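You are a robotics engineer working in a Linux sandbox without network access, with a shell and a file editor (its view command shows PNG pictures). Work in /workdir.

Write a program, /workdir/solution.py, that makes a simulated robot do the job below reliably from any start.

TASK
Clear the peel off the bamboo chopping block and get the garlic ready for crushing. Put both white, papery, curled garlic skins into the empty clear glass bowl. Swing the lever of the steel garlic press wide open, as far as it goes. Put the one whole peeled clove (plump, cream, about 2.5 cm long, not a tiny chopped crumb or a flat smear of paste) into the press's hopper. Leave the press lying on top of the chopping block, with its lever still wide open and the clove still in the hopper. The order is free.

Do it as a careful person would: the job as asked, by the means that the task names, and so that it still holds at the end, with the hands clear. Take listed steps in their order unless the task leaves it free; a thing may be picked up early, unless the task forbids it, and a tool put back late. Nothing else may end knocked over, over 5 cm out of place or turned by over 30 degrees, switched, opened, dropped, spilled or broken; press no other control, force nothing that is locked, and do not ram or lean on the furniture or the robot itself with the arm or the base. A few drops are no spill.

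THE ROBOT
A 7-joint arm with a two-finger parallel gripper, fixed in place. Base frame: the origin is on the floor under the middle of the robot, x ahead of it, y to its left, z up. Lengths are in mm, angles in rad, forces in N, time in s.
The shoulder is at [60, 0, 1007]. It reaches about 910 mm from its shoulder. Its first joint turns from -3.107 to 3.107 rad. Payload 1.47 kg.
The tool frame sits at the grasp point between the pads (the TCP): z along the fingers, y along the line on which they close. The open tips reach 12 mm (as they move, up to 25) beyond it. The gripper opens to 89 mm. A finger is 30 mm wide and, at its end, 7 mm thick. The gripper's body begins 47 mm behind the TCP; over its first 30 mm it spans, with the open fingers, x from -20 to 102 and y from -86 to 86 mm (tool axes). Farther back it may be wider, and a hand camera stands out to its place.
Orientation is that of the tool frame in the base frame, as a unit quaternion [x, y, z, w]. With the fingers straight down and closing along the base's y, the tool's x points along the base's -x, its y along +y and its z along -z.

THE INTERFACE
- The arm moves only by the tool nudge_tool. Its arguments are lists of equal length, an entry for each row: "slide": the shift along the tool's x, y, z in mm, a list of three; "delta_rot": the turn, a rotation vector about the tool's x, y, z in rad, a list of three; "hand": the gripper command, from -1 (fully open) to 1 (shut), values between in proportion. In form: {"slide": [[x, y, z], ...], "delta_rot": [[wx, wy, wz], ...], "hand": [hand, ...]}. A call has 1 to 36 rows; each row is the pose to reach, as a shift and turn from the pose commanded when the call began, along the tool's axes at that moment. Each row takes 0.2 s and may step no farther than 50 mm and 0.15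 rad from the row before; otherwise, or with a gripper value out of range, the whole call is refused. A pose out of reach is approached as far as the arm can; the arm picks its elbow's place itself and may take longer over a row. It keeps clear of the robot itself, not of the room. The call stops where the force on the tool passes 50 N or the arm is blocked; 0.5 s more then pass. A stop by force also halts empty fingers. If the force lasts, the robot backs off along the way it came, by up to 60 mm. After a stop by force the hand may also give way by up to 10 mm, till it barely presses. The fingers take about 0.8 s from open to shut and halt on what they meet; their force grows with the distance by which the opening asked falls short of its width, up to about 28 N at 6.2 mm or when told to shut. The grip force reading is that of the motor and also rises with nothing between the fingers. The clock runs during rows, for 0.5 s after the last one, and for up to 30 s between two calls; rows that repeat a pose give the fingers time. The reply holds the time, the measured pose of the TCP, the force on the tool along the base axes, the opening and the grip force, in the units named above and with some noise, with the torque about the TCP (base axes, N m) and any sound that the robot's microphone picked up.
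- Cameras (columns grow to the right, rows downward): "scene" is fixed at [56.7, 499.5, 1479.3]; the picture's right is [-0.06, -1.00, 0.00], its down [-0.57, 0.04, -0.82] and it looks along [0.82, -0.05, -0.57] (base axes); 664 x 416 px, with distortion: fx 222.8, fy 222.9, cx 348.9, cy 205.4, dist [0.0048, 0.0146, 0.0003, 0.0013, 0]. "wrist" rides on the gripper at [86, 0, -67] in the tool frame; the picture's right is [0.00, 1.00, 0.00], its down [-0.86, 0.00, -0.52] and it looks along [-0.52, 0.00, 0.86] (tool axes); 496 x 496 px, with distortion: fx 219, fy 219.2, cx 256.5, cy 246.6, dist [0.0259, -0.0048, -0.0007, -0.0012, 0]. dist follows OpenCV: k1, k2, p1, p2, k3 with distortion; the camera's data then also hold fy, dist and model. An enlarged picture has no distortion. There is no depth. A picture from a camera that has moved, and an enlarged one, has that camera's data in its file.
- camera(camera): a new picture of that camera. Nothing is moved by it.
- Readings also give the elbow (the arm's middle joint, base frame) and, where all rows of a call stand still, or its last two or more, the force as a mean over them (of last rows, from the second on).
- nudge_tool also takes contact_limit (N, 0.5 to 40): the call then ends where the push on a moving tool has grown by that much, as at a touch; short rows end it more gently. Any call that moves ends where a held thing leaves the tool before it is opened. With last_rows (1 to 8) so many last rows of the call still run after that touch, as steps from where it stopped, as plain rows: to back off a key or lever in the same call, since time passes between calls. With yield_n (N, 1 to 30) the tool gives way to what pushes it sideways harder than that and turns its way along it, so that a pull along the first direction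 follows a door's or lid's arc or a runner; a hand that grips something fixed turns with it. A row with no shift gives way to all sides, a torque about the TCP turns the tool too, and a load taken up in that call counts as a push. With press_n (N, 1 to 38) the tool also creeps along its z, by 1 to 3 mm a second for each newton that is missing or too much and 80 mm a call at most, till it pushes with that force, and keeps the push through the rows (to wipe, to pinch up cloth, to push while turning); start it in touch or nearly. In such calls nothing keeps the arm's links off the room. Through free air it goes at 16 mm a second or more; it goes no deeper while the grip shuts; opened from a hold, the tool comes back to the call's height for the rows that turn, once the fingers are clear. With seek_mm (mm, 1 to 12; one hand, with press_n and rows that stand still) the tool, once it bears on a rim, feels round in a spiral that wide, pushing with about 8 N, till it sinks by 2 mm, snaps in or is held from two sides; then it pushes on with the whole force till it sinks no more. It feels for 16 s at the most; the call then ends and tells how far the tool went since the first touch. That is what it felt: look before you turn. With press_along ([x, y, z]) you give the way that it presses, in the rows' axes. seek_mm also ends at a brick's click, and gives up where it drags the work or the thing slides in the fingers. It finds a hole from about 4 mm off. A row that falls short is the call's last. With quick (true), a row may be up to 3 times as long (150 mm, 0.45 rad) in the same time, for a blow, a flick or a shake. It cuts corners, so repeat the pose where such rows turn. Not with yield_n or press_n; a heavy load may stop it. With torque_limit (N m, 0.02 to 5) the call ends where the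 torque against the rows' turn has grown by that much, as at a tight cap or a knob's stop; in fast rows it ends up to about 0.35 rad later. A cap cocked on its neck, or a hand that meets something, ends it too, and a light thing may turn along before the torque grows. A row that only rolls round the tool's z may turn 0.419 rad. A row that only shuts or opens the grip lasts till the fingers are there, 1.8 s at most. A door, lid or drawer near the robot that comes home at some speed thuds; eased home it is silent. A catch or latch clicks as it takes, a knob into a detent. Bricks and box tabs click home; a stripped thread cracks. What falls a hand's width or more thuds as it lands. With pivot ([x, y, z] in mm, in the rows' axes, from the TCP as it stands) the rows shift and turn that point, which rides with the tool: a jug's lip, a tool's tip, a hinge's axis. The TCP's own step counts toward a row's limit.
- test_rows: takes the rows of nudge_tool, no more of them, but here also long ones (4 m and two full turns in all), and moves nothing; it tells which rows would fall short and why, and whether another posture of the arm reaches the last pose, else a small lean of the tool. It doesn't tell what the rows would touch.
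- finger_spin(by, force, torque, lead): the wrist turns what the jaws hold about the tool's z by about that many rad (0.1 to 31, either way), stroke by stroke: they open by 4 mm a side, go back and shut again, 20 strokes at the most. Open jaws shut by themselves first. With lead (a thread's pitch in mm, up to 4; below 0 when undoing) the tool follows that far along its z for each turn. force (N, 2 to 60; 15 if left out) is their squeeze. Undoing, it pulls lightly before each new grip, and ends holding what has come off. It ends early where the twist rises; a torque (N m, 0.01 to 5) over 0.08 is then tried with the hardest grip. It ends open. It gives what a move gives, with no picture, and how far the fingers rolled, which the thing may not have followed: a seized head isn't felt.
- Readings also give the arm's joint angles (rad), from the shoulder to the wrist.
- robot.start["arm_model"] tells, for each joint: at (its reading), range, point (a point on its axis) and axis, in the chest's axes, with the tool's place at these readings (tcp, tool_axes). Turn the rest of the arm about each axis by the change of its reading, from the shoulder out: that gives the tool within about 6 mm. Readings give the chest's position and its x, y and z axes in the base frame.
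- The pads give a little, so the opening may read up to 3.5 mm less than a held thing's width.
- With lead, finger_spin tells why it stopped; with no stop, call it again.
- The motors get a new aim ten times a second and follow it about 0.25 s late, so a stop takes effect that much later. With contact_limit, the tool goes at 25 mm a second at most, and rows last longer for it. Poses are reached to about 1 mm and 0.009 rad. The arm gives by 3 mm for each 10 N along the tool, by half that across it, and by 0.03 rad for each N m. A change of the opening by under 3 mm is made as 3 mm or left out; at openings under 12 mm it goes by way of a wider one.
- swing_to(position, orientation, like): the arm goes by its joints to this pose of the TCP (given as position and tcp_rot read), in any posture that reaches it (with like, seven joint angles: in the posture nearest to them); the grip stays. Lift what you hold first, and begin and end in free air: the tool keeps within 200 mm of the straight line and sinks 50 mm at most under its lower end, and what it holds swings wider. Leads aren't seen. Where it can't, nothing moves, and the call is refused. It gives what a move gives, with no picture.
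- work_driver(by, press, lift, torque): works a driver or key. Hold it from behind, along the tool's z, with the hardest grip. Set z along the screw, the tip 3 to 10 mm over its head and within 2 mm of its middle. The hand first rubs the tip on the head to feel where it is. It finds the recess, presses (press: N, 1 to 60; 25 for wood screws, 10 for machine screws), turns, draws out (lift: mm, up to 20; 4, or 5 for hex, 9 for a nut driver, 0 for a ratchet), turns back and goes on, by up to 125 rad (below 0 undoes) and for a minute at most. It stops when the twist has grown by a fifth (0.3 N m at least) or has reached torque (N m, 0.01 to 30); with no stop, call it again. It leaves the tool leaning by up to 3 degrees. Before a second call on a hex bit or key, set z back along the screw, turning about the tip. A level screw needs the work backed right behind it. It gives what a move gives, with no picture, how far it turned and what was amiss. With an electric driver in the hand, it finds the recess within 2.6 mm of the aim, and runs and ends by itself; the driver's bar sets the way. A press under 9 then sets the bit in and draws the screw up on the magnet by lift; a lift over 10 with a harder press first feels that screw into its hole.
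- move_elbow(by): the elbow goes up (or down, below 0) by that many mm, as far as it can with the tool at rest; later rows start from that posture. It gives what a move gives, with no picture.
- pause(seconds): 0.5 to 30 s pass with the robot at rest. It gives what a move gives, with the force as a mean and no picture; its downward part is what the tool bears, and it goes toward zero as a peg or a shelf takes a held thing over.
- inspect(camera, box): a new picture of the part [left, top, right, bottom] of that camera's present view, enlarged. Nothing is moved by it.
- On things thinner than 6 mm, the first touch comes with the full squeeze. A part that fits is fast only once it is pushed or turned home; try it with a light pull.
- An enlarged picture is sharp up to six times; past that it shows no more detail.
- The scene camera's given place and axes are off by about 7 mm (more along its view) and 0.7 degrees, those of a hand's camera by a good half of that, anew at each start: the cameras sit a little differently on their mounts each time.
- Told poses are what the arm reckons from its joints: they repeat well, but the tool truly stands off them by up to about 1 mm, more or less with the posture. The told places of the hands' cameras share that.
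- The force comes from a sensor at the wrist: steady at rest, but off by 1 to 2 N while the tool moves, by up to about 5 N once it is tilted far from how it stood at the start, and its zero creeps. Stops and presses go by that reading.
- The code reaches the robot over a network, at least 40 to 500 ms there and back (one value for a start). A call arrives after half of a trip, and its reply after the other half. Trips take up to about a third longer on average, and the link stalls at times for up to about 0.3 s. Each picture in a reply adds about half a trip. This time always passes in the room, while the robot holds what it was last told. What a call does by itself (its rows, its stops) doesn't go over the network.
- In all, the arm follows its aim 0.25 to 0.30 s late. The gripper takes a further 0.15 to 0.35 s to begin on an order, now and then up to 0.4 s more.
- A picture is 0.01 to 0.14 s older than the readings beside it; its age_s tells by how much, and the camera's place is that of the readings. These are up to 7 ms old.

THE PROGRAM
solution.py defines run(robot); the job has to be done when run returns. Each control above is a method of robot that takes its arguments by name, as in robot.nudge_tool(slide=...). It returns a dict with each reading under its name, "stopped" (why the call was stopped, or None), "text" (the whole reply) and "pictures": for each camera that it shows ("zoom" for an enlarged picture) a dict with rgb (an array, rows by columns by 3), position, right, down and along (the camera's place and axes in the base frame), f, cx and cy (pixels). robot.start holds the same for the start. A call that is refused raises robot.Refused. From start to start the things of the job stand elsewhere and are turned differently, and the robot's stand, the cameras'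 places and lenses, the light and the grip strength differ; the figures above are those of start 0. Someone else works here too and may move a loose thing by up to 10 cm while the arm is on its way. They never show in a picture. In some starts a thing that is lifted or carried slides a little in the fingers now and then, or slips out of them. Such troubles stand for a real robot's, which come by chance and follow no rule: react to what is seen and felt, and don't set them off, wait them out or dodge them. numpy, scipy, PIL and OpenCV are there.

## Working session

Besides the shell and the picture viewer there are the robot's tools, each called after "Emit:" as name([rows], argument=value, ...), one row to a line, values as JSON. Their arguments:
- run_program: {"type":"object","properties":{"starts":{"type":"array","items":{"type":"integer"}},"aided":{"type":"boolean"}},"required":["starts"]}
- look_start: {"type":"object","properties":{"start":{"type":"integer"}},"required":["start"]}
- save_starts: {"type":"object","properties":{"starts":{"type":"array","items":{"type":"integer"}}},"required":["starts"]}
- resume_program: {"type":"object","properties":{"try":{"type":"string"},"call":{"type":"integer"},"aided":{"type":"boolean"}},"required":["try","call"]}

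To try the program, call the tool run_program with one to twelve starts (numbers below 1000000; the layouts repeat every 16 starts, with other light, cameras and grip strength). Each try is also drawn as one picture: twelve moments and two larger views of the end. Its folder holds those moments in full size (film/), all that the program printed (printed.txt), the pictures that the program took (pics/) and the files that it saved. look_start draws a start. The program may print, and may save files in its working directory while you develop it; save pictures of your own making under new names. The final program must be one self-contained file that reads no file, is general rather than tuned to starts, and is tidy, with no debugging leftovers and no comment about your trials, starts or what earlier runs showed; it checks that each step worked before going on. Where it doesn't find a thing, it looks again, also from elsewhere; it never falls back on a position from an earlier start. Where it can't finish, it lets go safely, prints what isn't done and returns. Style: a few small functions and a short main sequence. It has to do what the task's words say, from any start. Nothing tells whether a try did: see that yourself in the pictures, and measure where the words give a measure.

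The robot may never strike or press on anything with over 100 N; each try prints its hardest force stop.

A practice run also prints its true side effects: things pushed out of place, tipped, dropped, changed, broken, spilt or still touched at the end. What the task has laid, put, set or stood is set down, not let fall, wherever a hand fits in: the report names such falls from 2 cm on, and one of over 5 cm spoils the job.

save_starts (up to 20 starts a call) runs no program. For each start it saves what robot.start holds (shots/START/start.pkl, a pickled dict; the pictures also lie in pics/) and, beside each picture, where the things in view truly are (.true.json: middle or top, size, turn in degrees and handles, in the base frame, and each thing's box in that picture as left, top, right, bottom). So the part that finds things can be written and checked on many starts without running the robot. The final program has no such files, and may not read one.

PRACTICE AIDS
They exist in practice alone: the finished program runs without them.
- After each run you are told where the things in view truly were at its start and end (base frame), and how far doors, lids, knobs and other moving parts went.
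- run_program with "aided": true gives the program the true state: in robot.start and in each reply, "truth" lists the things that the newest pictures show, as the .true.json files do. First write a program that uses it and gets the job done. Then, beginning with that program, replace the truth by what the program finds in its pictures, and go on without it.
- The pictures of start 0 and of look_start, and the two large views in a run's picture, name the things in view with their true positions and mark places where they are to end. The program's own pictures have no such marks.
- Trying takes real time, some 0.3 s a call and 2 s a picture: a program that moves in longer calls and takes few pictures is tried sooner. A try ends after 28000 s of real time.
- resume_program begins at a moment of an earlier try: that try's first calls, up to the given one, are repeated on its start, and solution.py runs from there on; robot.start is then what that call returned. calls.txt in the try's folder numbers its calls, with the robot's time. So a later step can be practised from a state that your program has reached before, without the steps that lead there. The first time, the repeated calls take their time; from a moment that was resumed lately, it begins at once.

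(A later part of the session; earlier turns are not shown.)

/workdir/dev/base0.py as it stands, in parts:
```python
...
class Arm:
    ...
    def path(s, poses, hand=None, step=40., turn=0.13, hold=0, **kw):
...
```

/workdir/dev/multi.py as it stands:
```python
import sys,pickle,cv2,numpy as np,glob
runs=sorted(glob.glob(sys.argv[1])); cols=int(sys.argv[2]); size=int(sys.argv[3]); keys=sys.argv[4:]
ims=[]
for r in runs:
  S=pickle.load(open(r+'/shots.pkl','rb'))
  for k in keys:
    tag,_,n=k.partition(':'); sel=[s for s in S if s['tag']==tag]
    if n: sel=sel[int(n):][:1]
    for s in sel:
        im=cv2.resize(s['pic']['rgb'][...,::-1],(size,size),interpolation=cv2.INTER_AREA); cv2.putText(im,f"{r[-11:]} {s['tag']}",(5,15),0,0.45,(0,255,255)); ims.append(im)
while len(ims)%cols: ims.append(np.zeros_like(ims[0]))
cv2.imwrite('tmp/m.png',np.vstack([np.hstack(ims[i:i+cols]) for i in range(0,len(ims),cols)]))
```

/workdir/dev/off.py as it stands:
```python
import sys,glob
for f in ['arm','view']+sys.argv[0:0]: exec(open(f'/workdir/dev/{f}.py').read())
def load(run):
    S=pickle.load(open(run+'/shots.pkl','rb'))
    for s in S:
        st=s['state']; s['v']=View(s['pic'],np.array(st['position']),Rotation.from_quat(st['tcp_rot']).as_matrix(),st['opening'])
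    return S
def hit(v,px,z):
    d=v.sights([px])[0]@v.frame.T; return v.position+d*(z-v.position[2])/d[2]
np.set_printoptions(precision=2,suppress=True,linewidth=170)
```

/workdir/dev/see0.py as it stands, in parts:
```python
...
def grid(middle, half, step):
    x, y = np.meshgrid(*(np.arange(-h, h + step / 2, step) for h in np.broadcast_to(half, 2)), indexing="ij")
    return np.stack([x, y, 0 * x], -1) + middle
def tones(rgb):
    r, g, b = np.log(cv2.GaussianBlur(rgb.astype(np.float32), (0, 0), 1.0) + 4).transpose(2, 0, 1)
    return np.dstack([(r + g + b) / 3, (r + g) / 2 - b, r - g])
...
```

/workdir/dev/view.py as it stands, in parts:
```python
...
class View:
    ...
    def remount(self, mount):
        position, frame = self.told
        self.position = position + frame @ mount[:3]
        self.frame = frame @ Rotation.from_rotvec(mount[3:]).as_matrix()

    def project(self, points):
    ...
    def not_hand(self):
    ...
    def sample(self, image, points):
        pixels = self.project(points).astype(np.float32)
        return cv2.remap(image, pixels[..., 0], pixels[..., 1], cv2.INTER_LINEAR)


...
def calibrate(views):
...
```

```bash
cd /workdir && for s in 4 7 10 13; do echo == $s; grep -vE "STOP.*changed" runs/014_start$s/log.txt | grep -v "MOVED peeled"; done
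```

```text
== 4
pick peeled garlic clove [467. 124. 930.] 0 -90.0 [923.0, 937.0] o 17.2 17.2 8.9
dropped peeled garlic clove [  6.  -5. -28.] 40 -157.0 [917.0, 945.0]
pick peeled garlic clove [424.  34. 931.] 40 -157.0 [917.0, 945.0] o 15.2 15.2 14.8
dropped peeled garlic clove [ 25.  -9. -31.] 127 -137.0 [914.0, 942.0]
pick peeled garlic clove [513. -35. 928.] 127 -137.0 [914.0, 942.0] o 14.8 14.8 13.3
dropped peeled garlic clove [  5.   0. -31.] 127 -144.0 [914.0, 942.0]
pick garlic skin [576. 123. 929.] 0 -41.0 [923.0, 936.0] o 20.5 20.5 10.9
dropped garlic skin [  7.  24. -70.] 123 -11.0 [867.0, 903.0]
pick garlic skin [ 615. -302.  885.] 123 -11.0 [867.0, 903.0] o 15.5 16.5 0.1
MISS
pick garlic skin [ 611. -305.  885.] 123 -22.0 [867.0, 903.0] o 16.0 16.5 0.0
MISS
pick garlic skin [449.   8. 929.] 99 8.0 [915.0, 942.0] o 16.5 16.5 5.8
dropped garlic skin [ -2.   0. -69.] 99 6.0 [872.0, 899.0]
pick garlic skin [ 486. -336.  886.] 99 6.0 [872.0, 899.0] o 16.0 16.0 7.5
dropped garlic skin [-13. -15. -70.] 150 -11.0 [871.0, 899.0]
pick garlic skin [ 435. -351.  885.] 150 -11.0 [871.0, 899.0] o 15.2 18.0 0.1
MISS
== 7
pick peeled garlic clove [518. 274. 930.] 0 -90.0 [923.0, 937.0] o 17.2 17.2 8.3
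dropped peeled garlic clove [ 26.  -5. -31.] 129 -103.0 [915.0, 942.0]
pick peeled garlic clove [494. 184. 928.] 129 -103.0 [915.0, 942.0] o 16.4 16.4 4.6
dropped peeled garlic clove [ 21.  15. -31.] 127 -4.0 [914.0, 942.0]
pick peeled garlic clove [559. 139. 928.] 127 -4.0 [914.0, 942.0] o 14.8 14.8 10.7
dropped peeled garlic clove [ -9.   6. -29.] 115 0.0 [916.0, 944.0]
pick garlic skin [637. 218. 929.] 0 59.0 [923.0, 936.0] o 20.4 20.4 10.4
dropped garlic skin [-15.   5. -69.] 149 63.0 [874.0, 899.0]
pick garlic skin [423. -21. 886.] 149 63.0 [874.0, 899.0] o 17.6 17.2 7.1
dropped garlic skin [ -8.   9. -68.] 139 64.0 [870.0, 904.0]
pick garlic skin [420. -57. 887.] 139 64.0 [870.0, 904.0] o 17.6 17.2 6.2
dropped garlic skin [-20.  12. -70.] 123 26.0 [867.0, 903.0]
pick garlic skin [559. 306. 931.] 0 -125.0 [923.0, 939.0] o 16.0 15.5 3.7
dropped garlic skin [ -7.   0. -67.] 0 -100.0 [880.0, 896.0]
pick garlic skin [ 421. -146.  888.] 0 -100.0 [880.0, 896.0] o 15.5 15.5 12.2
dropped garlic skin [ 14.  -8. -67.] 0 -104.0 [880.0, 896.0]
pick garlic skin [ 472. -154.  888.] 0 -104.0 [880.0, 896.0] o 15.5 15.5 9.3
dropped garlic skin [ 15.  -5. -67.] 0 -130.0 [880.0, 896.0]
== 10
pick peeled garlic clove [467. 124. 930.] 0 -90.0 [923.0, 937.0] o 17.3 17.3 9.5
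dropped peeled garlic clove [ 30.  -6. -31.] 129 -108.0 [915.0, 942.0]
pick peeled garlic clove [448.  33. 928.] 129 -108.0 [915.0, 942.0] o 16.3 16.3 5.8
dropped peeled garlic clove [ 40.  -5. -31.] 129 -95.0 [915.0, 942.0]
pick peeled garlic clove [528. -31. 928.] 129 -95.0 [915.0, 942.0] o 16.3 16.3 5.8
dropped peeled garlic clove [ 31.   1. -29.] 0 -30.0 [923.0, 937.0]
   STOP row 1: the held thing left the tool;  [ -0.3  -0.5 -31.9]
pick garlic skin [495. 187. 929.] 0 110.0 [923.0, 936.0] o 20.4 20.9 2.4
dropped garlic skin [  8.   4. -69.] 0 102.0 [880.0, 893.0]
pick garlic skin [ 396. -282.  886.] 0 102.0 [880.0, 893.0] o 20.4 20.4 11.2
dropped garlic skin [-22. -10. -69.] 170 118.0 [876.0, 895.0]
pick garlic skin [ 406. -326.  886.] 170 118.0 [876.0, 895.0] o 20.9 20.9 11.1
dropped garlic skin [  2.  23. -68.] 139 131.0 [870.0, 904.0]
pick garlic skin [618. 182. 931.] 0 145.0 [923.0, 939.0] o 15.6 15.1 4.5
dropped garlic skin [  0.   4. -67.] 0 165.0 [880.0, 896.0]
pick garlic skin [ 398. -332.  888.] 0 165.0 [880.0, 896.0] o 15.6 15.6 4.0
dropped garlic skin [ -3.   8. -67.] 0 -169.0 [880.0, 896.0]
pick garlic skin [ 405. -328.  888.] 0 -169.0 [880.0, 896.0] o 15.6 15.6 8.8
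dropped garlic skin [ -3. -14. -67.] 0 173.0 [880.0, 896.0]
== 13
pick peeled garlic clove [517. 274. 930.] 0 -90.0 [923.0, 937.0] o 17.1 17.1 8.6
dropped peeled garlic clove [ 28.  -5. -31.] 129 -108.0 [915.0, 942.0]
pick peeled garlic clove [495. 184. 928.] 129 -108.0 [915.0, 942.0] o 16.5 16.5 5.6
dropped peeled garlic clove [ 45.  11. -29.] 0 -47.0 [923.0, 937.0]
pick peeled garlic clove [582. 135. 930.] 0 -47.0 [923.0, 937.0] o 17.1 17.1 9.5
dropped peeled garlic clove [  2.   4. -29.] 0 -48.0 [923.0, 937.0]
pick garlic skin [579. 380. 929.] 0 29.0 [923.0, 936.0] o 20.4 20.4 11.4
dropped garlic skin [  7.  -6. -69.] 0 37.0 [880.0, 893.0]
pick garlic skin [404. -52. 886.] 0 37.0 [880.0, 893.0] o 20.7 20.7 4.2
dropped garlic skin [  3.  -6. -69.] 0 38.0 [880.0, 893.0]
pick garlic skin [ 400. -122.  886.] 0 38.0 [880.0, 893.0] o 20.7 20.7 5.7
dropped garlic skin [ -3.  -6. -69.] 0 22.0 [880.0, 893.0]
pick garlic skin [518. 100. 931.] 0 -33.0 [923.0, 939.0] o 15.9 15.9 6.9
dropped garlic skin [  5.   1. -67.] 0 -33.0 [880.0, 896.0]
pick garlic skin [ 512. -185.  888.] 0 -33.0 [880.0, 896.0] o 15.9 15.9 4.5
dropped garlic skin [ -1.  -2. -67.] 0 -16.0 [880.0, 896.0]
pick garlic skin [ 486. -178.  888.] 0 -16.0 [880.0, 896.0] o 15.9 15.9 4.7
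dropped garlic skin [  1.  -5. -67.] 0 6.0 [880.0, 896.0]
```

```bash
cd /workdir && python3 dev/multi.py 'runs/014*' 6 280 'top peeled garlic clove:1' 'hover peeled garlic clove:1' 'top peeled garlic clove:2' 'top garlic skin again:0' 'hover garlic skin again:1' 'lost garlic skin:-1'
```

```text
(no output)
```

View /workdir/tmp/m.png

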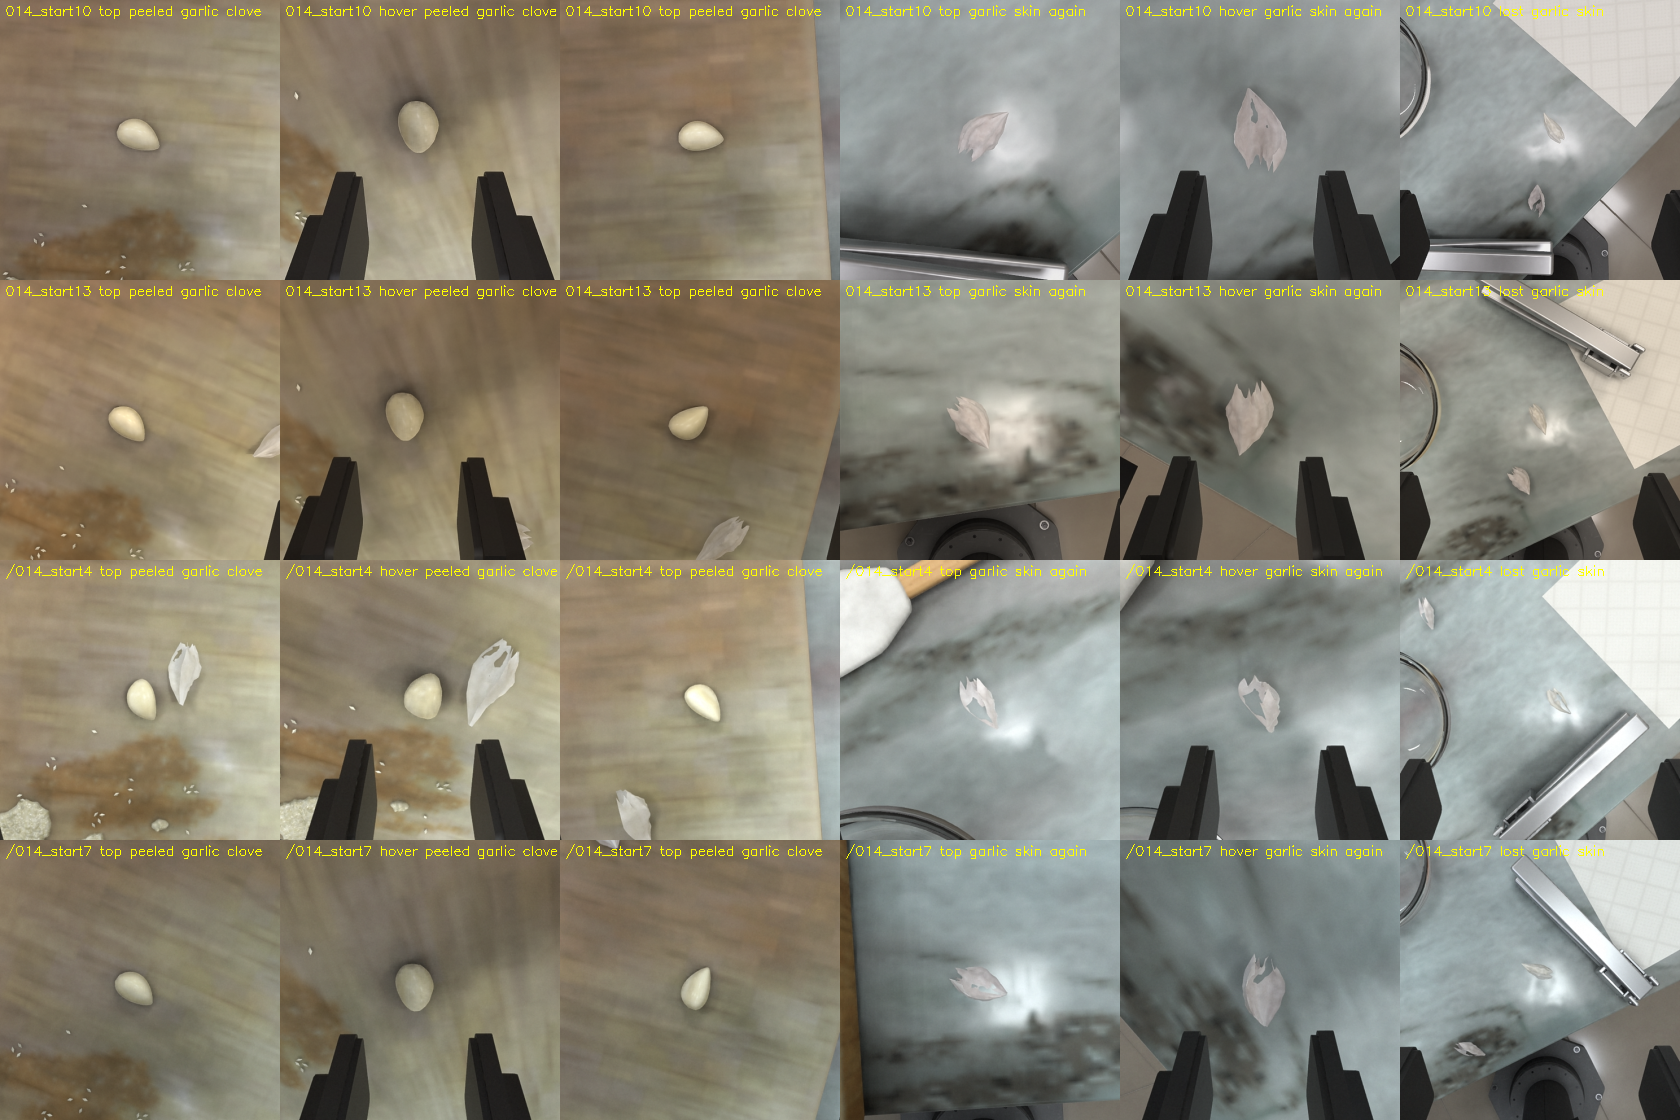

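```bash
cd /workdir && cat > dev/cache.py <<'EOF'
exec(open('/workdir/dev/off.py').read())
import os
def loadc(run):
    S=load(run); f=run+'/mount.npy'
    if not os.path.exists(f): np.save(f,calibrate([s['v'] for s in S if s['tag'] in('survey','calib')])[0])
    m=np.load(f)
    for s in S: s['v'].remount(m); s['v'].free=s['v'].not_hand()
    return S
def montage(ims,cols,name='tmp/m.png'):
    ims=list(ims)
    while len(ims)%cols: ims.append(np.zeros_like(ims[0]))
    cv2.imwrite(name,np.vstack([np.hstack(ims[i:i+cols]) for i in range(0,len(ims),cols)]))
def heat(x,top): return cv2.applyColorMap(np.clip(x/top*255,0,255).astype(np.uint8),cv2.COLORMAP_TURBO)
EOF
cat > tmp/c.py <<'EOF'
exec(open('dev/cache.py').read()); exec(open('dev/see0.py').read())
ims=[]
for run in sorted(glob.glob('runs/014*')):
    S=loadc(run)
    for tag,n in [('hover peeled garlic clove',1),('top peeled garlic clove',1),('hover garlic skin again',1),('top garlic skin again',0),('hover garlic skin',1),('hover garlic skin again',-1),('block',1),('lost garlic skin',-1)]:
        s=[s for s in S if s['tag']==tag][n]; v=s['v']
        t=min([t for t in s['truth'] if t['name'] in (s['tag'] if tag!='block' else 'peeled garlic clove')],key=lambda t:np.linalg.norm(v.project(np.array(t['centre']))-248)); G=grid(np.array(t['centre']),50,0.5)
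        c=v.sample(tones(v.rgb),G); ok=v.sample(v.free,G)>0
        c=np.dstack([cv2.GaussianBlur(c[...,k],(0,0),sg) for k,sg in enumerate((0.8,1.3,1.3))])
        c=c-cv2.GaussianBlur(c,(0,0),3)
        g=np.stack(np.gradient(c,axis=(0,1)),2)
        use=ok
        for _ in range(3):
            W=np.linalg.inv(np.linalg.cholesky(np.cov(g[use].reshape(-1,3).T))).T; e=np.sqrt(((g@W)**2).sum((2,3))/6); use=ok&(e<2)
        ims+=[v.sample(v.rgb,G)[...,::-1],heat(e*ok,8)]
montage(ims,8)
EOF
python3 tmp/c.py
```

```text
(no output)
```

View /workdir/tmp/m.png

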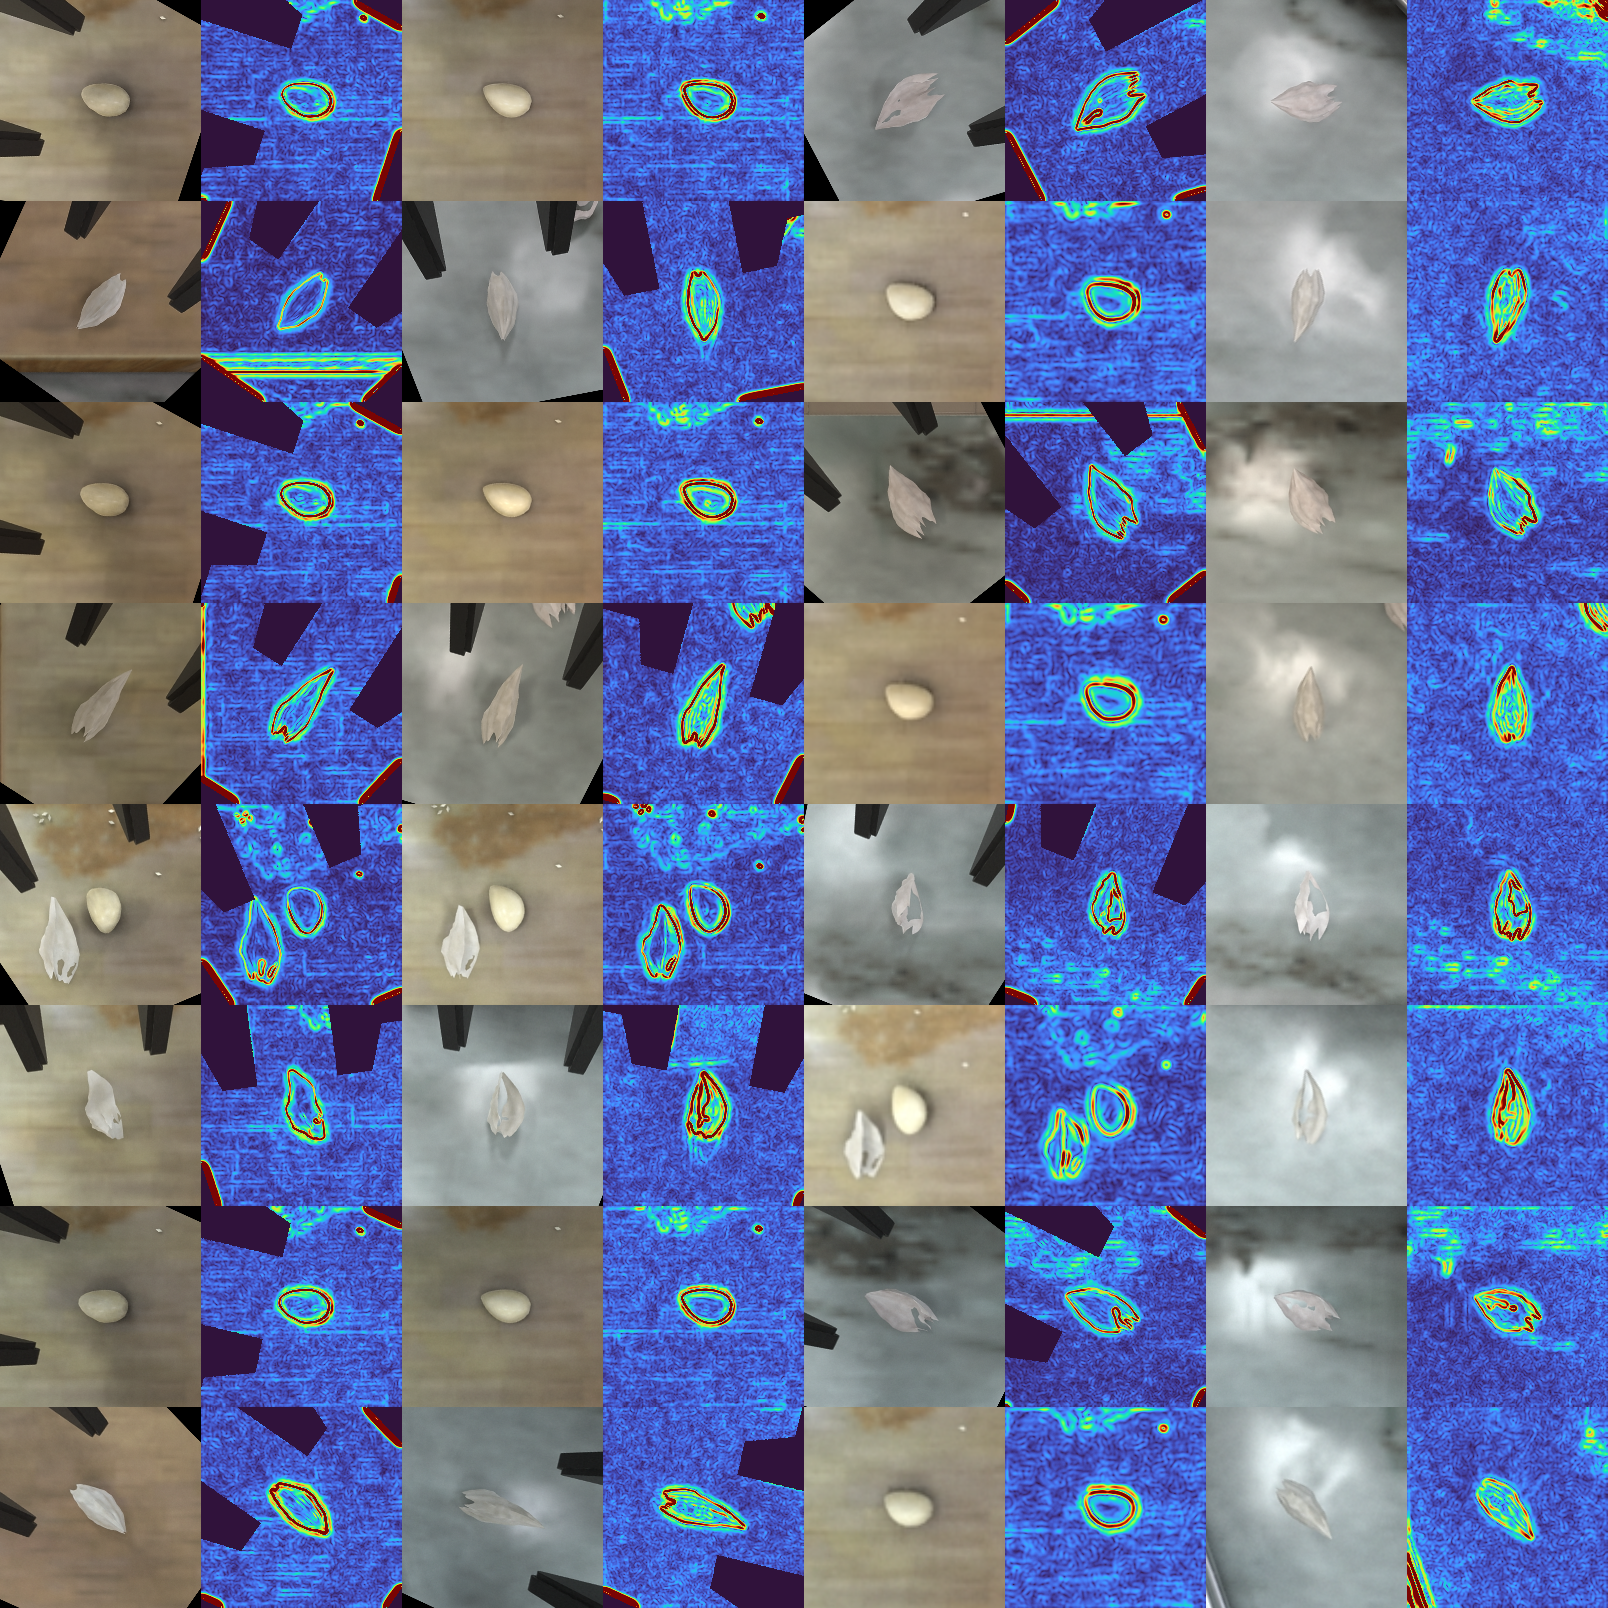

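```bash
cd /workdir && cat > dev/see0.py <<'EOF'
from types import SimpleNamespace as NS
def grid(middle, half, step):
    x, y = np.meshgrid(*(np.arange(-h, h + step / 2, step) for h in np.broadcast_to(half, 2)), indexing="ij")
    return np.stack([x, y, 0 * x], -1) + middle
def tones(rgb):
    r, g, b = np.log(cv2.GaussianBlur(rgb.astype(np.float32), (0, 0), 0.7) + 4).transpose(2, 0, 1)
    return np.dstack([(r + g + b) / 3, (r + g) / 2 - b, r - g])
def disc(radius):
    return cv2.getStructuringElement(cv2.MORPH_ELLIPSE, (2 * radius + 1,) * 2)
def crispness(colour, seen):
    colour = np.dstack([cv2.GaussianBlur(colour[..., k], (0, 0), blur) for k, blur in enumerate((0.8, 1.3, 1.3))])
    slopes = np.stack(np.gradient(colour - cv2.GaussianBlur(colour, (0, 0), 3), axis=(0, 1)), 2)
    plain = seen
    for _ in range(4):
        weights = np.linalg.inv(np.cov(slopes[plain][::7].reshape(-1, 3).T)).astype(np.float32)
        crisp = np.sqrt(np.sum(slopes @ weights * slopes, (2, 3)) / 6)
        plain = seen & (crisp < 2)
    return crisp * seen
TH=3.0
def find_bits(view, middle, half, dbg=None):
    points = grid(middle, half, 0.5)
    seen = cv2.erode(view.sample(view.free, points), disc(6)) > 0
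    colour = view.sample(tones(view.rgb), points)
    crisp = crispness(colour, seen)
    patches, _ = ndimage.label(cv2.morphologyEx(np.uint8(crisp > TH), cv2.MORPH_CLOSE, disc(2)) == 0)
    ground = (np.bincount(patches.ravel())[patches] > 4000) & (patches > 0)
    cores, count = ndimage.label(cv2.erode(np.uint8(~ground), disc(11)))
    marks = np.where(ground, count + 1, cores).astype(np.int32)
    scaled = np.clip((colour - np.median(colour[seen], 0)) * [100, 250, 350] + 128, 0, 255).astype(np.uint8)
    labels = cv2.watershed(scaled, marks)
    bits = []
    for k, box in enumerate(ndimage.find_objects(np.maximum(labels,0))[:count], 1):
        if box is None: continue
        blob = labels[box] == k
        if blob.sum()<100: continue
        spread, axes = np.linalg.eigh(np.cov(points[box][blob][:, :2].T))
        inner=cv2.erode(np.uint8(blob),disc(6),borderValue=0)>0
        if not inner.any(): continue
        bits.append(NS(at=points[box][blob].mean(0), heading=np.arctan2(axes[1, 1], axes[0, 1]), size=4 * np.sqrt(spread[::-1]),
                       colour=np.median(colour[box][blob], 0), rough=np.median(crisp[box][inner]), area=blob.sum()/4, fill=blob.sum()/4/(4*np.pi*np.sqrt(spread.prod()))))
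    if dbg is not None:
        im=view.sample(view.rgb,points)[...,::-1].copy(); im[~seen]//=2
        im[labels<0]=(0,0,255)
        dbg.append((im,cv2.applyColorMap(np.clip(crisp*32,0,255).astype(np.uint8),cv2.COLORMAP_TURBO)))
    return bits
EOF
cat > tmp/b.py <<'EOF'
exec(open('dev/cache.py').read()); exec(open('dev/see0.py').read())
dbg=[];bad=[];R={}
for run in sorted(glob.glob('runs/01[14]*')):
    S=loadc(run)
    blk=np.array([t for s in S for t in s['truth'] if t['name']=='chopping block top'][0]['top'])
    v=[s for s in S if s['tag']=='block'][0]['v']; G=grid(blk,(120,200),4); bc=np.median(v.sample(tones(v.rgb),G).reshape(-1,3),0)
    for s in S:
        w=s['tag'].split()[0]; D=[]
        if w=='block': mid,half=blk+[0,0,6],(195,245); ts=[t for t in s['truth'] if t['name'] in('garlic skin','peeled garlic clove','garlic paste','crumb of garlic')]
        elif w in('top','hover','lost') and 'press' not in s['tag'] and s['tag']!='lost':
            t=min([t for t in s['truth'] if t['name'] in s['tag']],key=lambda t:np.linalg.norm(s['v'].project(np.array(t['centre']))-248)); mid,half=np.r_[t['centre'][:2],929 if t['centre'][2]>915 else 886],60; ts=[t]
        else: continue
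        t0=time.time(); B=find_bits(s['v'],mid,half,D); dt=time.time()-t0
        for t in ts:
            b=min(B,key=lambda b:np.linalg.norm((b.at-t['centre'])[:2])) if B else None
            e=np.linalg.norm((b.at-t['centre'])[:2]) if b else 99
            if e<8: R.setdefault((t['name'],w,t['centre'][2]>915),[]).append([e,*b.size,b.rough,b.fill,*(b.colour-bc)[1:],(b.colour-bc)@[0,1,-1]])
            if e>3.5 and t['name'] in('garlic skin','peeled garlic clove'):
                print(run,s['tag'],t['name'],round(e,1),b and b.size.round()); o=((np.array(t['centre'][:2])-mid[:2]+half)*2).astype(int); o=np.clip(o,100,np.array(D[0][0].shape[:2])-100)
                bad+=[x[o[0]-100:o[0]+100,o[1]-100:o[1]+100] for x in D[0]]
        if w=='block': dbg.append(cv2.resize(D[0][0],None,fx=0.5,fy=0.5,interpolation=cv2.INTER_AREA))
for k in sorted(R): a=np.array(R[k]); print(k,len(a),'\n   ',a.min(0),'\n   ',np.median(a,0),'\n   ',a.max(0))
montage(dbg[:9],3); montage(bad[:48],8,'tmp/m2.png')
EOF
time python3 tmp/b.py
```

```text
runs/011_start0 block peeled garlic clove 48.7 [36. 15.]
runs/011_start2 block peeled garlic clove 103.6 [11.  9.]
runs/011_start3 hover garlic skin garlic skin 7.4 [57. 24.]
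runs/011_start3 hover garlic skin garlic skin 3.8 [42. 21.]
runs/011_start5 block garlic skin 87.9 [29.  9.]
runs/011_start5 top garlic skin garlic skin 55.9 [122.  10.]
runs/011_start6 block garlic skin 112.4 [25. 17.]
runs/011_start9 block garlic skin 208.3 [24. 16.]
runs/011_start9 block garlic skin 3.8 [31. 17.]
runs/014_start10 lost garlic skin garlic skin 4.7 [30. 16.]
runs/014_start13 block garlic skin 167.1 [13.  7.]
runs/014_start13 block garlic skin 90.0 [23. 17.]
runs/014_start13 block garlic skin 73.5 [25. 17.]
runs/014_start13 block garlic skin 168.0 [13.  6.]
runs/014_start13 lost garlic skin garlic skin 54.3 [137.  13.]
runs/014_start13 hover garlic skin again garlic skin 3.6 [35. 15.]
runs/014_start4 block garlic skin 99.8 [25. 17.]
runs/014_start4 block garlic skin 4.2 [36. 18.]
runs/014_start4 block garlic skin 4.5 [37. 18.]
runs/014_start4 top garlic skin again garlic skin 99 None
runs/014_start4 lost garlic skin garlic skin 3.9 [35. 13.]
runs/014_start7 lost garlic skin garlic skin 99 None
runs/014_start7 lost garlic skin garlic skin 99 None
runs/014_start7 lost garlic skin garlic skin 59.7 [19. 14.]
('crumb of garlic', 'block', True) 49 
    [ 0.03  9.08  7.19  1.4   0.93 -0.14 -0.12 -0.03] 
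    [ 1.06 11.72  8.98  2.11  0.97 -0.12 -0.11 -0.01] 
    [ 2.09 16.86 11.17  4.34  0.99 -0.11 -0.1   0.  ]
('garlic paste', 'block', True) 36 
    [ 0.32 32.54 20.05  1.17  0.48 -0.15 -0.13 -0.02] 
    [ 1.76 39.08 31.17  1.75  0.97 -0.14 -0.12 -0.01] 
    [ 7.7  54.59 49.42  2.25  0.98 -0.13 -0.11 -0.01]
('garlic skin', 'block', True) 36 
    [ 0.17 29.48 15.06  1.11  0.94 -0.26 -0.12 -0.14] 
    [ 1.49 31.53 19.86  1.57  0.97 -0.24 -0.11 -0.13] 
    [ 4.47 39.65 23.49  3.08  0.99 -0.21 -0.1  -0.09]
('garlic skin', 'hover', False) 16 
    [ 0.49 27.3  14.19  1.41  0.92 -0.25 -0.14 -0.14] 
    [ 2.01 33.11 15.06  2.56  0.95 -0.24 -0.12 -0.12] 
    [ 3.58 40.09 20.64  4.03  0.99 -0.22 -0.11 -0.09]
('garlic skin', 'hover', True) 29 
    [ 0.06 29.77 14.64  0.84  0.63 -0.26 -0.13 -0.15] 
    [ 1.31 33.56 19.03  1.14  0.94 -0.24 -0.12 -0.13] 
    [ 7.36 56.59 23.84  1.81  0.99 -0.2  -0.1  -0.08]
('garlic skin', 'lost', False) 17 
    [ 0.44 28.19 12.19  1.43  0.69 -0.27 -0.14 -0.15] 
    [ 1.94 32.87 15.05  2.7   0.96 -0.24 -0.13 -0.11] 
    [ 4.66 35.68 19.91  3.56  0.97 -0.23 -0.11 -0.1 ]
('garlic skin', 'top', False) 15 
    [ 0.1  29.64 14.64  1.55  0.95 -0.26 -0.14 -0.14] 
    [ 1.83 30.59 16.05  2.98  0.96 -0.25 -0.12 -0.14] 
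    [ 3.12 33.93 20.15  3.95  0.97 -0.22 -0.11 -0.09]
('garlic skin', 'top', True) 28 
    [ 0.21 30.69 14.88  1.09  0.9  -0.26 -0.13 -0.15] 
    [ 1.36 31.72 19.35  1.5   0.96 -0.24 -0.11 -0.14] 
    [ 2.71 36.35 23.94  2.02  0.97 -0.21 -0.1  -0.09]
('peeled garlic clove', 'block', True) 20 
    [ 1.12 22.88 14.77  0.7   0.97 -0.13 -0.11 -0.02] 
    [ 2.03 24.35 16.58  1.14  0.98 -0.09 -0.1   0.01] 
    [ 3.02 24.93 18.69  1.86  0.99 -0.07 -0.09  0.03]
('peeled garlic clove', 'hover', True) 18 
    [ 0.6  23.19 15.21  0.99  0.97 -0.11 -0.11 -0.  ] 
    [ 1.89 25.94 16.63  1.35  0.99 -0.07 -0.1   0.03] 
    [ 3.45 29.12 16.87  1.69  0.99 -0.06 -0.08  0.04]
('peeled garlic clove', 'lost', True) 12 
    [ 0.73 23.64 15.09  0.78  0.98 -0.12 -0.11 -0.01] 
    [ 2.02 24.18 15.69  1.37  0.98 -0.1  -0.1   0.  ] 
    [ 3.17 24.77 17.24  2.64  1.   -0.08 -0.1   0.03]
('peeled garlic clove', 'top', True) 18 
    [ 0.44 23.59 15.07  0.87  0.98 -0.12 -0.11 -0.01] 
    [ 1.51 24.47 16.72  1.24  0.98 -0.07 -0.1   0.02] 
    [ 3.22 24.7  16.92  2.93  0.99 -0.06 -0.09  0.04]
real	0m24.114s
user	0m25.516s
sys	0m1.614s
```

View /workdir/tmp/m2.png

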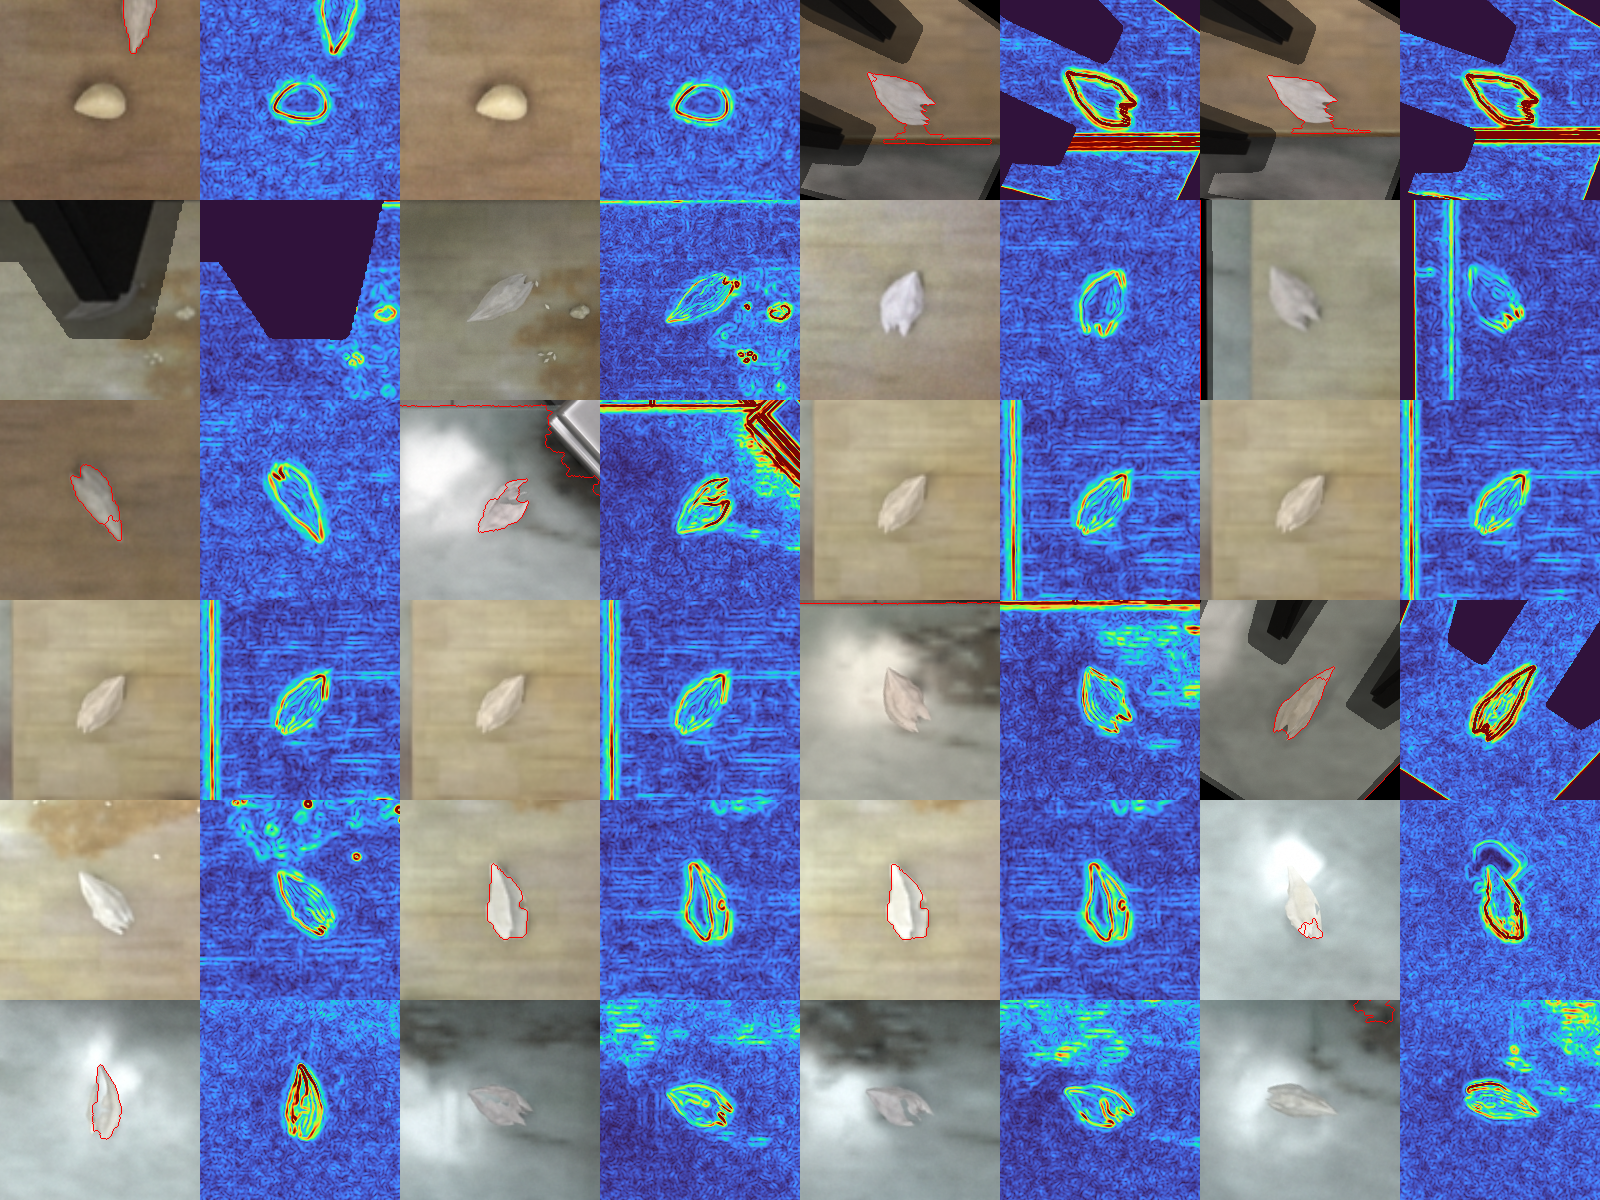

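```bash
cd /workdir && python3 - <<'EOF'
s=open('dev/see0.py').read()
i=s.index('TH=3.0')
s=s[:i]+'''
def find_bits(view, middle, half, dbg=None):
    points = grid(middle, half, 0.5)
    seen = cv2.erode(view.sample(view.free, points), disc(6)) > 0
    colour = view.sample(tones(view.rgb), points)
    crisp = crispness(colour, seen)
    ridge = cv2.dilate(crisp,disc(2))
    bits = []
    for level in (1.9, 2.4, 3.0, 4.0, 5.5):
        patches, _ = ndimage.label(cv2.morphologyEx(np.uint8(crisp > level), cv2.MORPH_CLOSE, disc(3)) == 0)
        ground = (np.bincount(patches.ravel())[patches] > 4000) & (patches > 0)
        solid = cv2.dilate(cv2.erode(np.uint8(~ground), disc(11)),disc(8))
        for outline in cv2.findContours(solid, cv2.RETR_LIST, cv2.CHAIN_APPROX_NONE)[0]:
            if not 200 < cv2.contourArea(outline) < 6000: continue
            blob = cv2.drawContours(np.zeros_like(solid), [outline], 0, 1, -1) > 0
            spread, axes = np.linalg.eigh(np.cov(points[blob][:, :2].T))
            rim = ridge[outline[:,0,1],outline[:,0,0]]
            bits.append(NS(at=points[blob].mean(0), heading=np.arctan2(axes[1, 1], axes[0, 1]), size=4 * np.sqrt(spread[::-1]), outline=outline, score=np.mean(np.log(rim+0.1)),
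                       colour=np.median(colour[blob], 0), rough=np.percentile(crisp[blob],20), area=blob.sum()/4, fill=blob.sum()/4/(4*np.pi*np.sqrt(spread.prod()))))
    out=[]
    for b in sorted(bits,key=lambda b:-b.score):
        if all(np.linalg.norm(b.at-o.at)>12 for o in out): out.append(b)
    if dbg is not None:
        im=view.sample(view.rgb,points)[...,::-1].copy(); im[~seen]//=2
        cv2.drawContours(im,[b.outline for b in bits],-1,(255,0,0),1); cv2.drawContours(im,[b.outline for b in out],-1,(0,0,255),1)
        dbg.append((im,cv2.applyColorMap(np.clip(crisp*32,0,255).astype(np.uint8),cv2.COLORMAP_TURBO)))
    return out
'''
open('dev/see0.py','w').write(s)
EOF
sed -i 's/\[e,\*b.size,b.rough,b.fill,/[e,*b.size,b.rough,b.fill,np.exp(b.score),/' tmp/b.py; time python3 tmp/b.py
```

```text
runs/011_start2 hover garlic skin garlic skin 3.8 [37. 27.]
runs/011_start3 hover garlic skin garlic skin 4.1 [38. 22.]
runs/011_start5 block garlic skin 85.9 [40. 26.]
runs/011_start5 top garlic skin garlic skin 4.0 [30. 15.]
runs/011_start9 block garlic skin 81.7 [41. 23.]
runs/014_start10 hover peeled garlic clove peeled garlic clove 3.6 [27. 18.]
runs/014_start10 block peeled garlic clove 3.9 [24. 19.]
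runs/014_start10 hover peeled garlic clove peeled garlic clove 4.2 [25. 17.]
runs/014_start10 lost garlic skin garlic skin 6.5 [9. 8.]
runs/014_start13 block peeled garlic clove 3.8 [23. 18.]
runs/014_start13 hover peeled garlic clove peeled garlic clove 3.8 [25. 17.]
runs/014_start13 lost garlic skin garlic skin 3.8 [29. 15.]
runs/014_start4 block peeled garlic clove 3.7 [22. 20.]
runs/014_start4 block garlic skin 3.9 [38. 20.]
runs/014_start4 block garlic skin 5.1 [33. 19.]
runs/014_start4 lost garlic skin garlic skin 6.9 [25. 15.]
runs/014_start4 top garlic skin again garlic skin 9.6 [17. 13.]
runs/014_start4 hover garlic skin again garlic skin 3.8 [24. 15.]
runs/014_start4 top garlic skin again garlic skin 4.1 [28. 17.]
runs/014_start4 lost garlic skin garlic skin 5.5 [30. 16.]
runs/014_start4 top garlic skin again garlic skin 15.1 [14. 10.]
runs/014_start4 lost garlic skin garlic skin 3.8 [32. 15.]
runs/014_start4 top garlic skin again garlic skin 3.8 [32. 18.]
('crumb of garlic', 'block', True) 84 
    [ 0.11  8.64  8.25  1.07  0.95  4.12 -0.14 -0.12 -0.03] 
    [ 1.26 11.59  9.97  2.27  0.99  6.98 -0.12 -0.1  -0.01] 
    [ 7.4  31.28 17.08  3.56  1.    9.54 -0.04 -0.07  0.04]
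('garlic paste', 'block', True) 36 
    [ 0.07 31.3  19.17  0.94  0.87  4.57 -0.15 -0.13 -0.02] 
    [ 2.04 40.91 30.78  1.33  0.98  6.79 -0.14 -0.12 -0.01] 
    [ 7.29 54.93 32.42  1.6   0.99  8.42 -0.13 -0.11 -0.01]
('garlic skin', 'block', True) 42 
    [ 0.39 30.08 15.55  0.83  0.9   4.45 -0.26 -0.14 -0.14] 
    [ 1.54 32.9  19.94  1.26  0.99  8.75 -0.23 -0.11 -0.12] 
    [ 5.15 40.73 24.59  1.73  1.   10.52 -0.21 -0.1  -0.09]
('garlic skin', 'hover', False) 16 
    [ 0.14 24.01 14.81  1.34  0.96  9.94 -0.25 -0.14 -0.14] 
    [ 2.16 33.06 16.97  1.88  0.98 14.34 -0.24 -0.12 -0.12] 
    [ 3.83 37.7  21.82  2.86  1.   20.51 -0.22 -0.11 -0.09]
('garlic skin', 'hover', True) 29 
    [ 0.26 30.32 15.85  0.81  0.83  7.76 -0.26 -0.13 -0.14] 
    [ 1.42 33.61 20.07  1.1   0.98 12.5  -0.24 -0.11 -0.13] 
    [ 4.09 43.63 26.74  1.8   1.   22.71 -0.2  -0.09 -0.08]
('garlic skin', 'lost', False) 21 
    [ 0.61  9.11  8.5   1.17  0.92  5.25 -0.27 -0.14 -0.15] 
    [ 2.13 29.57 16.08  1.85  0.99  7.82 -0.24 -0.13 -0.11] 
    [ 6.94 34.79 20.06  2.59  1.   10.84 -0.23 -0.11 -0.1 ]
('garlic skin', 'top', False) 14 
    [ 0.66 27.82 14.44  1.32  0.97  7.26 -0.26 -0.14 -0.14] 
    [ 2.13 30.87 17.23  1.99  0.99  9.81 -0.25 -0.13 -0.12] 
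    [ 4.13 34.52 21.26  3.06  0.99 12.32 -0.23 -0.11 -0.09]
('garlic skin', 'top', True) 29 
    [ 0.23 30.19 15.25  0.99  0.93  4.97 -0.26 -0.13 -0.14] 
    [ 1.46 32.61 19.94  1.37  0.98 14.49 -0.24 -0.11 -0.13] 
    [ 4.05 35.64 25.55  1.98  0.99 22.32 -0.21 -0.1  -0.09]
('peeled garlic clove', 'block', True) 22 
    [ 1.07 21.95 16.37  0.71  0.98  6.09 -0.12 -0.11 -0.01] 
    [ 2.21 24.58 18.48  1.05  0.99  8.62 -0.08 -0.1   0.02] 
    [ 3.9  27.98 20.21  1.51  1.   11.71 -0.06 -0.09  0.03]
('peeled garlic clove', 'hover', True) 18 
    [ 0.61 23.21 16.98  0.93  0.99 11.91 -0.11 -0.11  0.  ] 
    [ 2.07 27.01 18.1   1.29  0.99 16.03 -0.07 -0.1   0.03] 
    [ 4.24 29.65 18.93  1.62  1.   22.05 -0.05 -0.08  0.04]
('peeled garlic clove', 'lost', True) 12 
    [ 0.61 22.48 16.24  0.8   0.99 10.05 -0.11 -0.11 -0.  ] 
    [ 2.02 25.38 17.78  1.26  0.99 14.02 -0.1  -0.1   0.  ] 
    [ 3.26 26.04 19.61  2.13  1.   18.03 -0.07 -0.09  0.03]
('peeled garlic clove', 'top', True) 18 
    [ 0.22 24.59 16.49  0.81  0.99 13.32 -0.11 -0.11 -0.  ] 
    [ 1.48 25.4  18.09  1.23  0.99 16.37 -0.07 -0.1   0.02] 
    [ 3.3  26.48 18.96  2.03  1.   21.65 -0.06 -0.08  0.04]
real	0m21.825s
user	0m20.670s
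sys	0m1.097s
```

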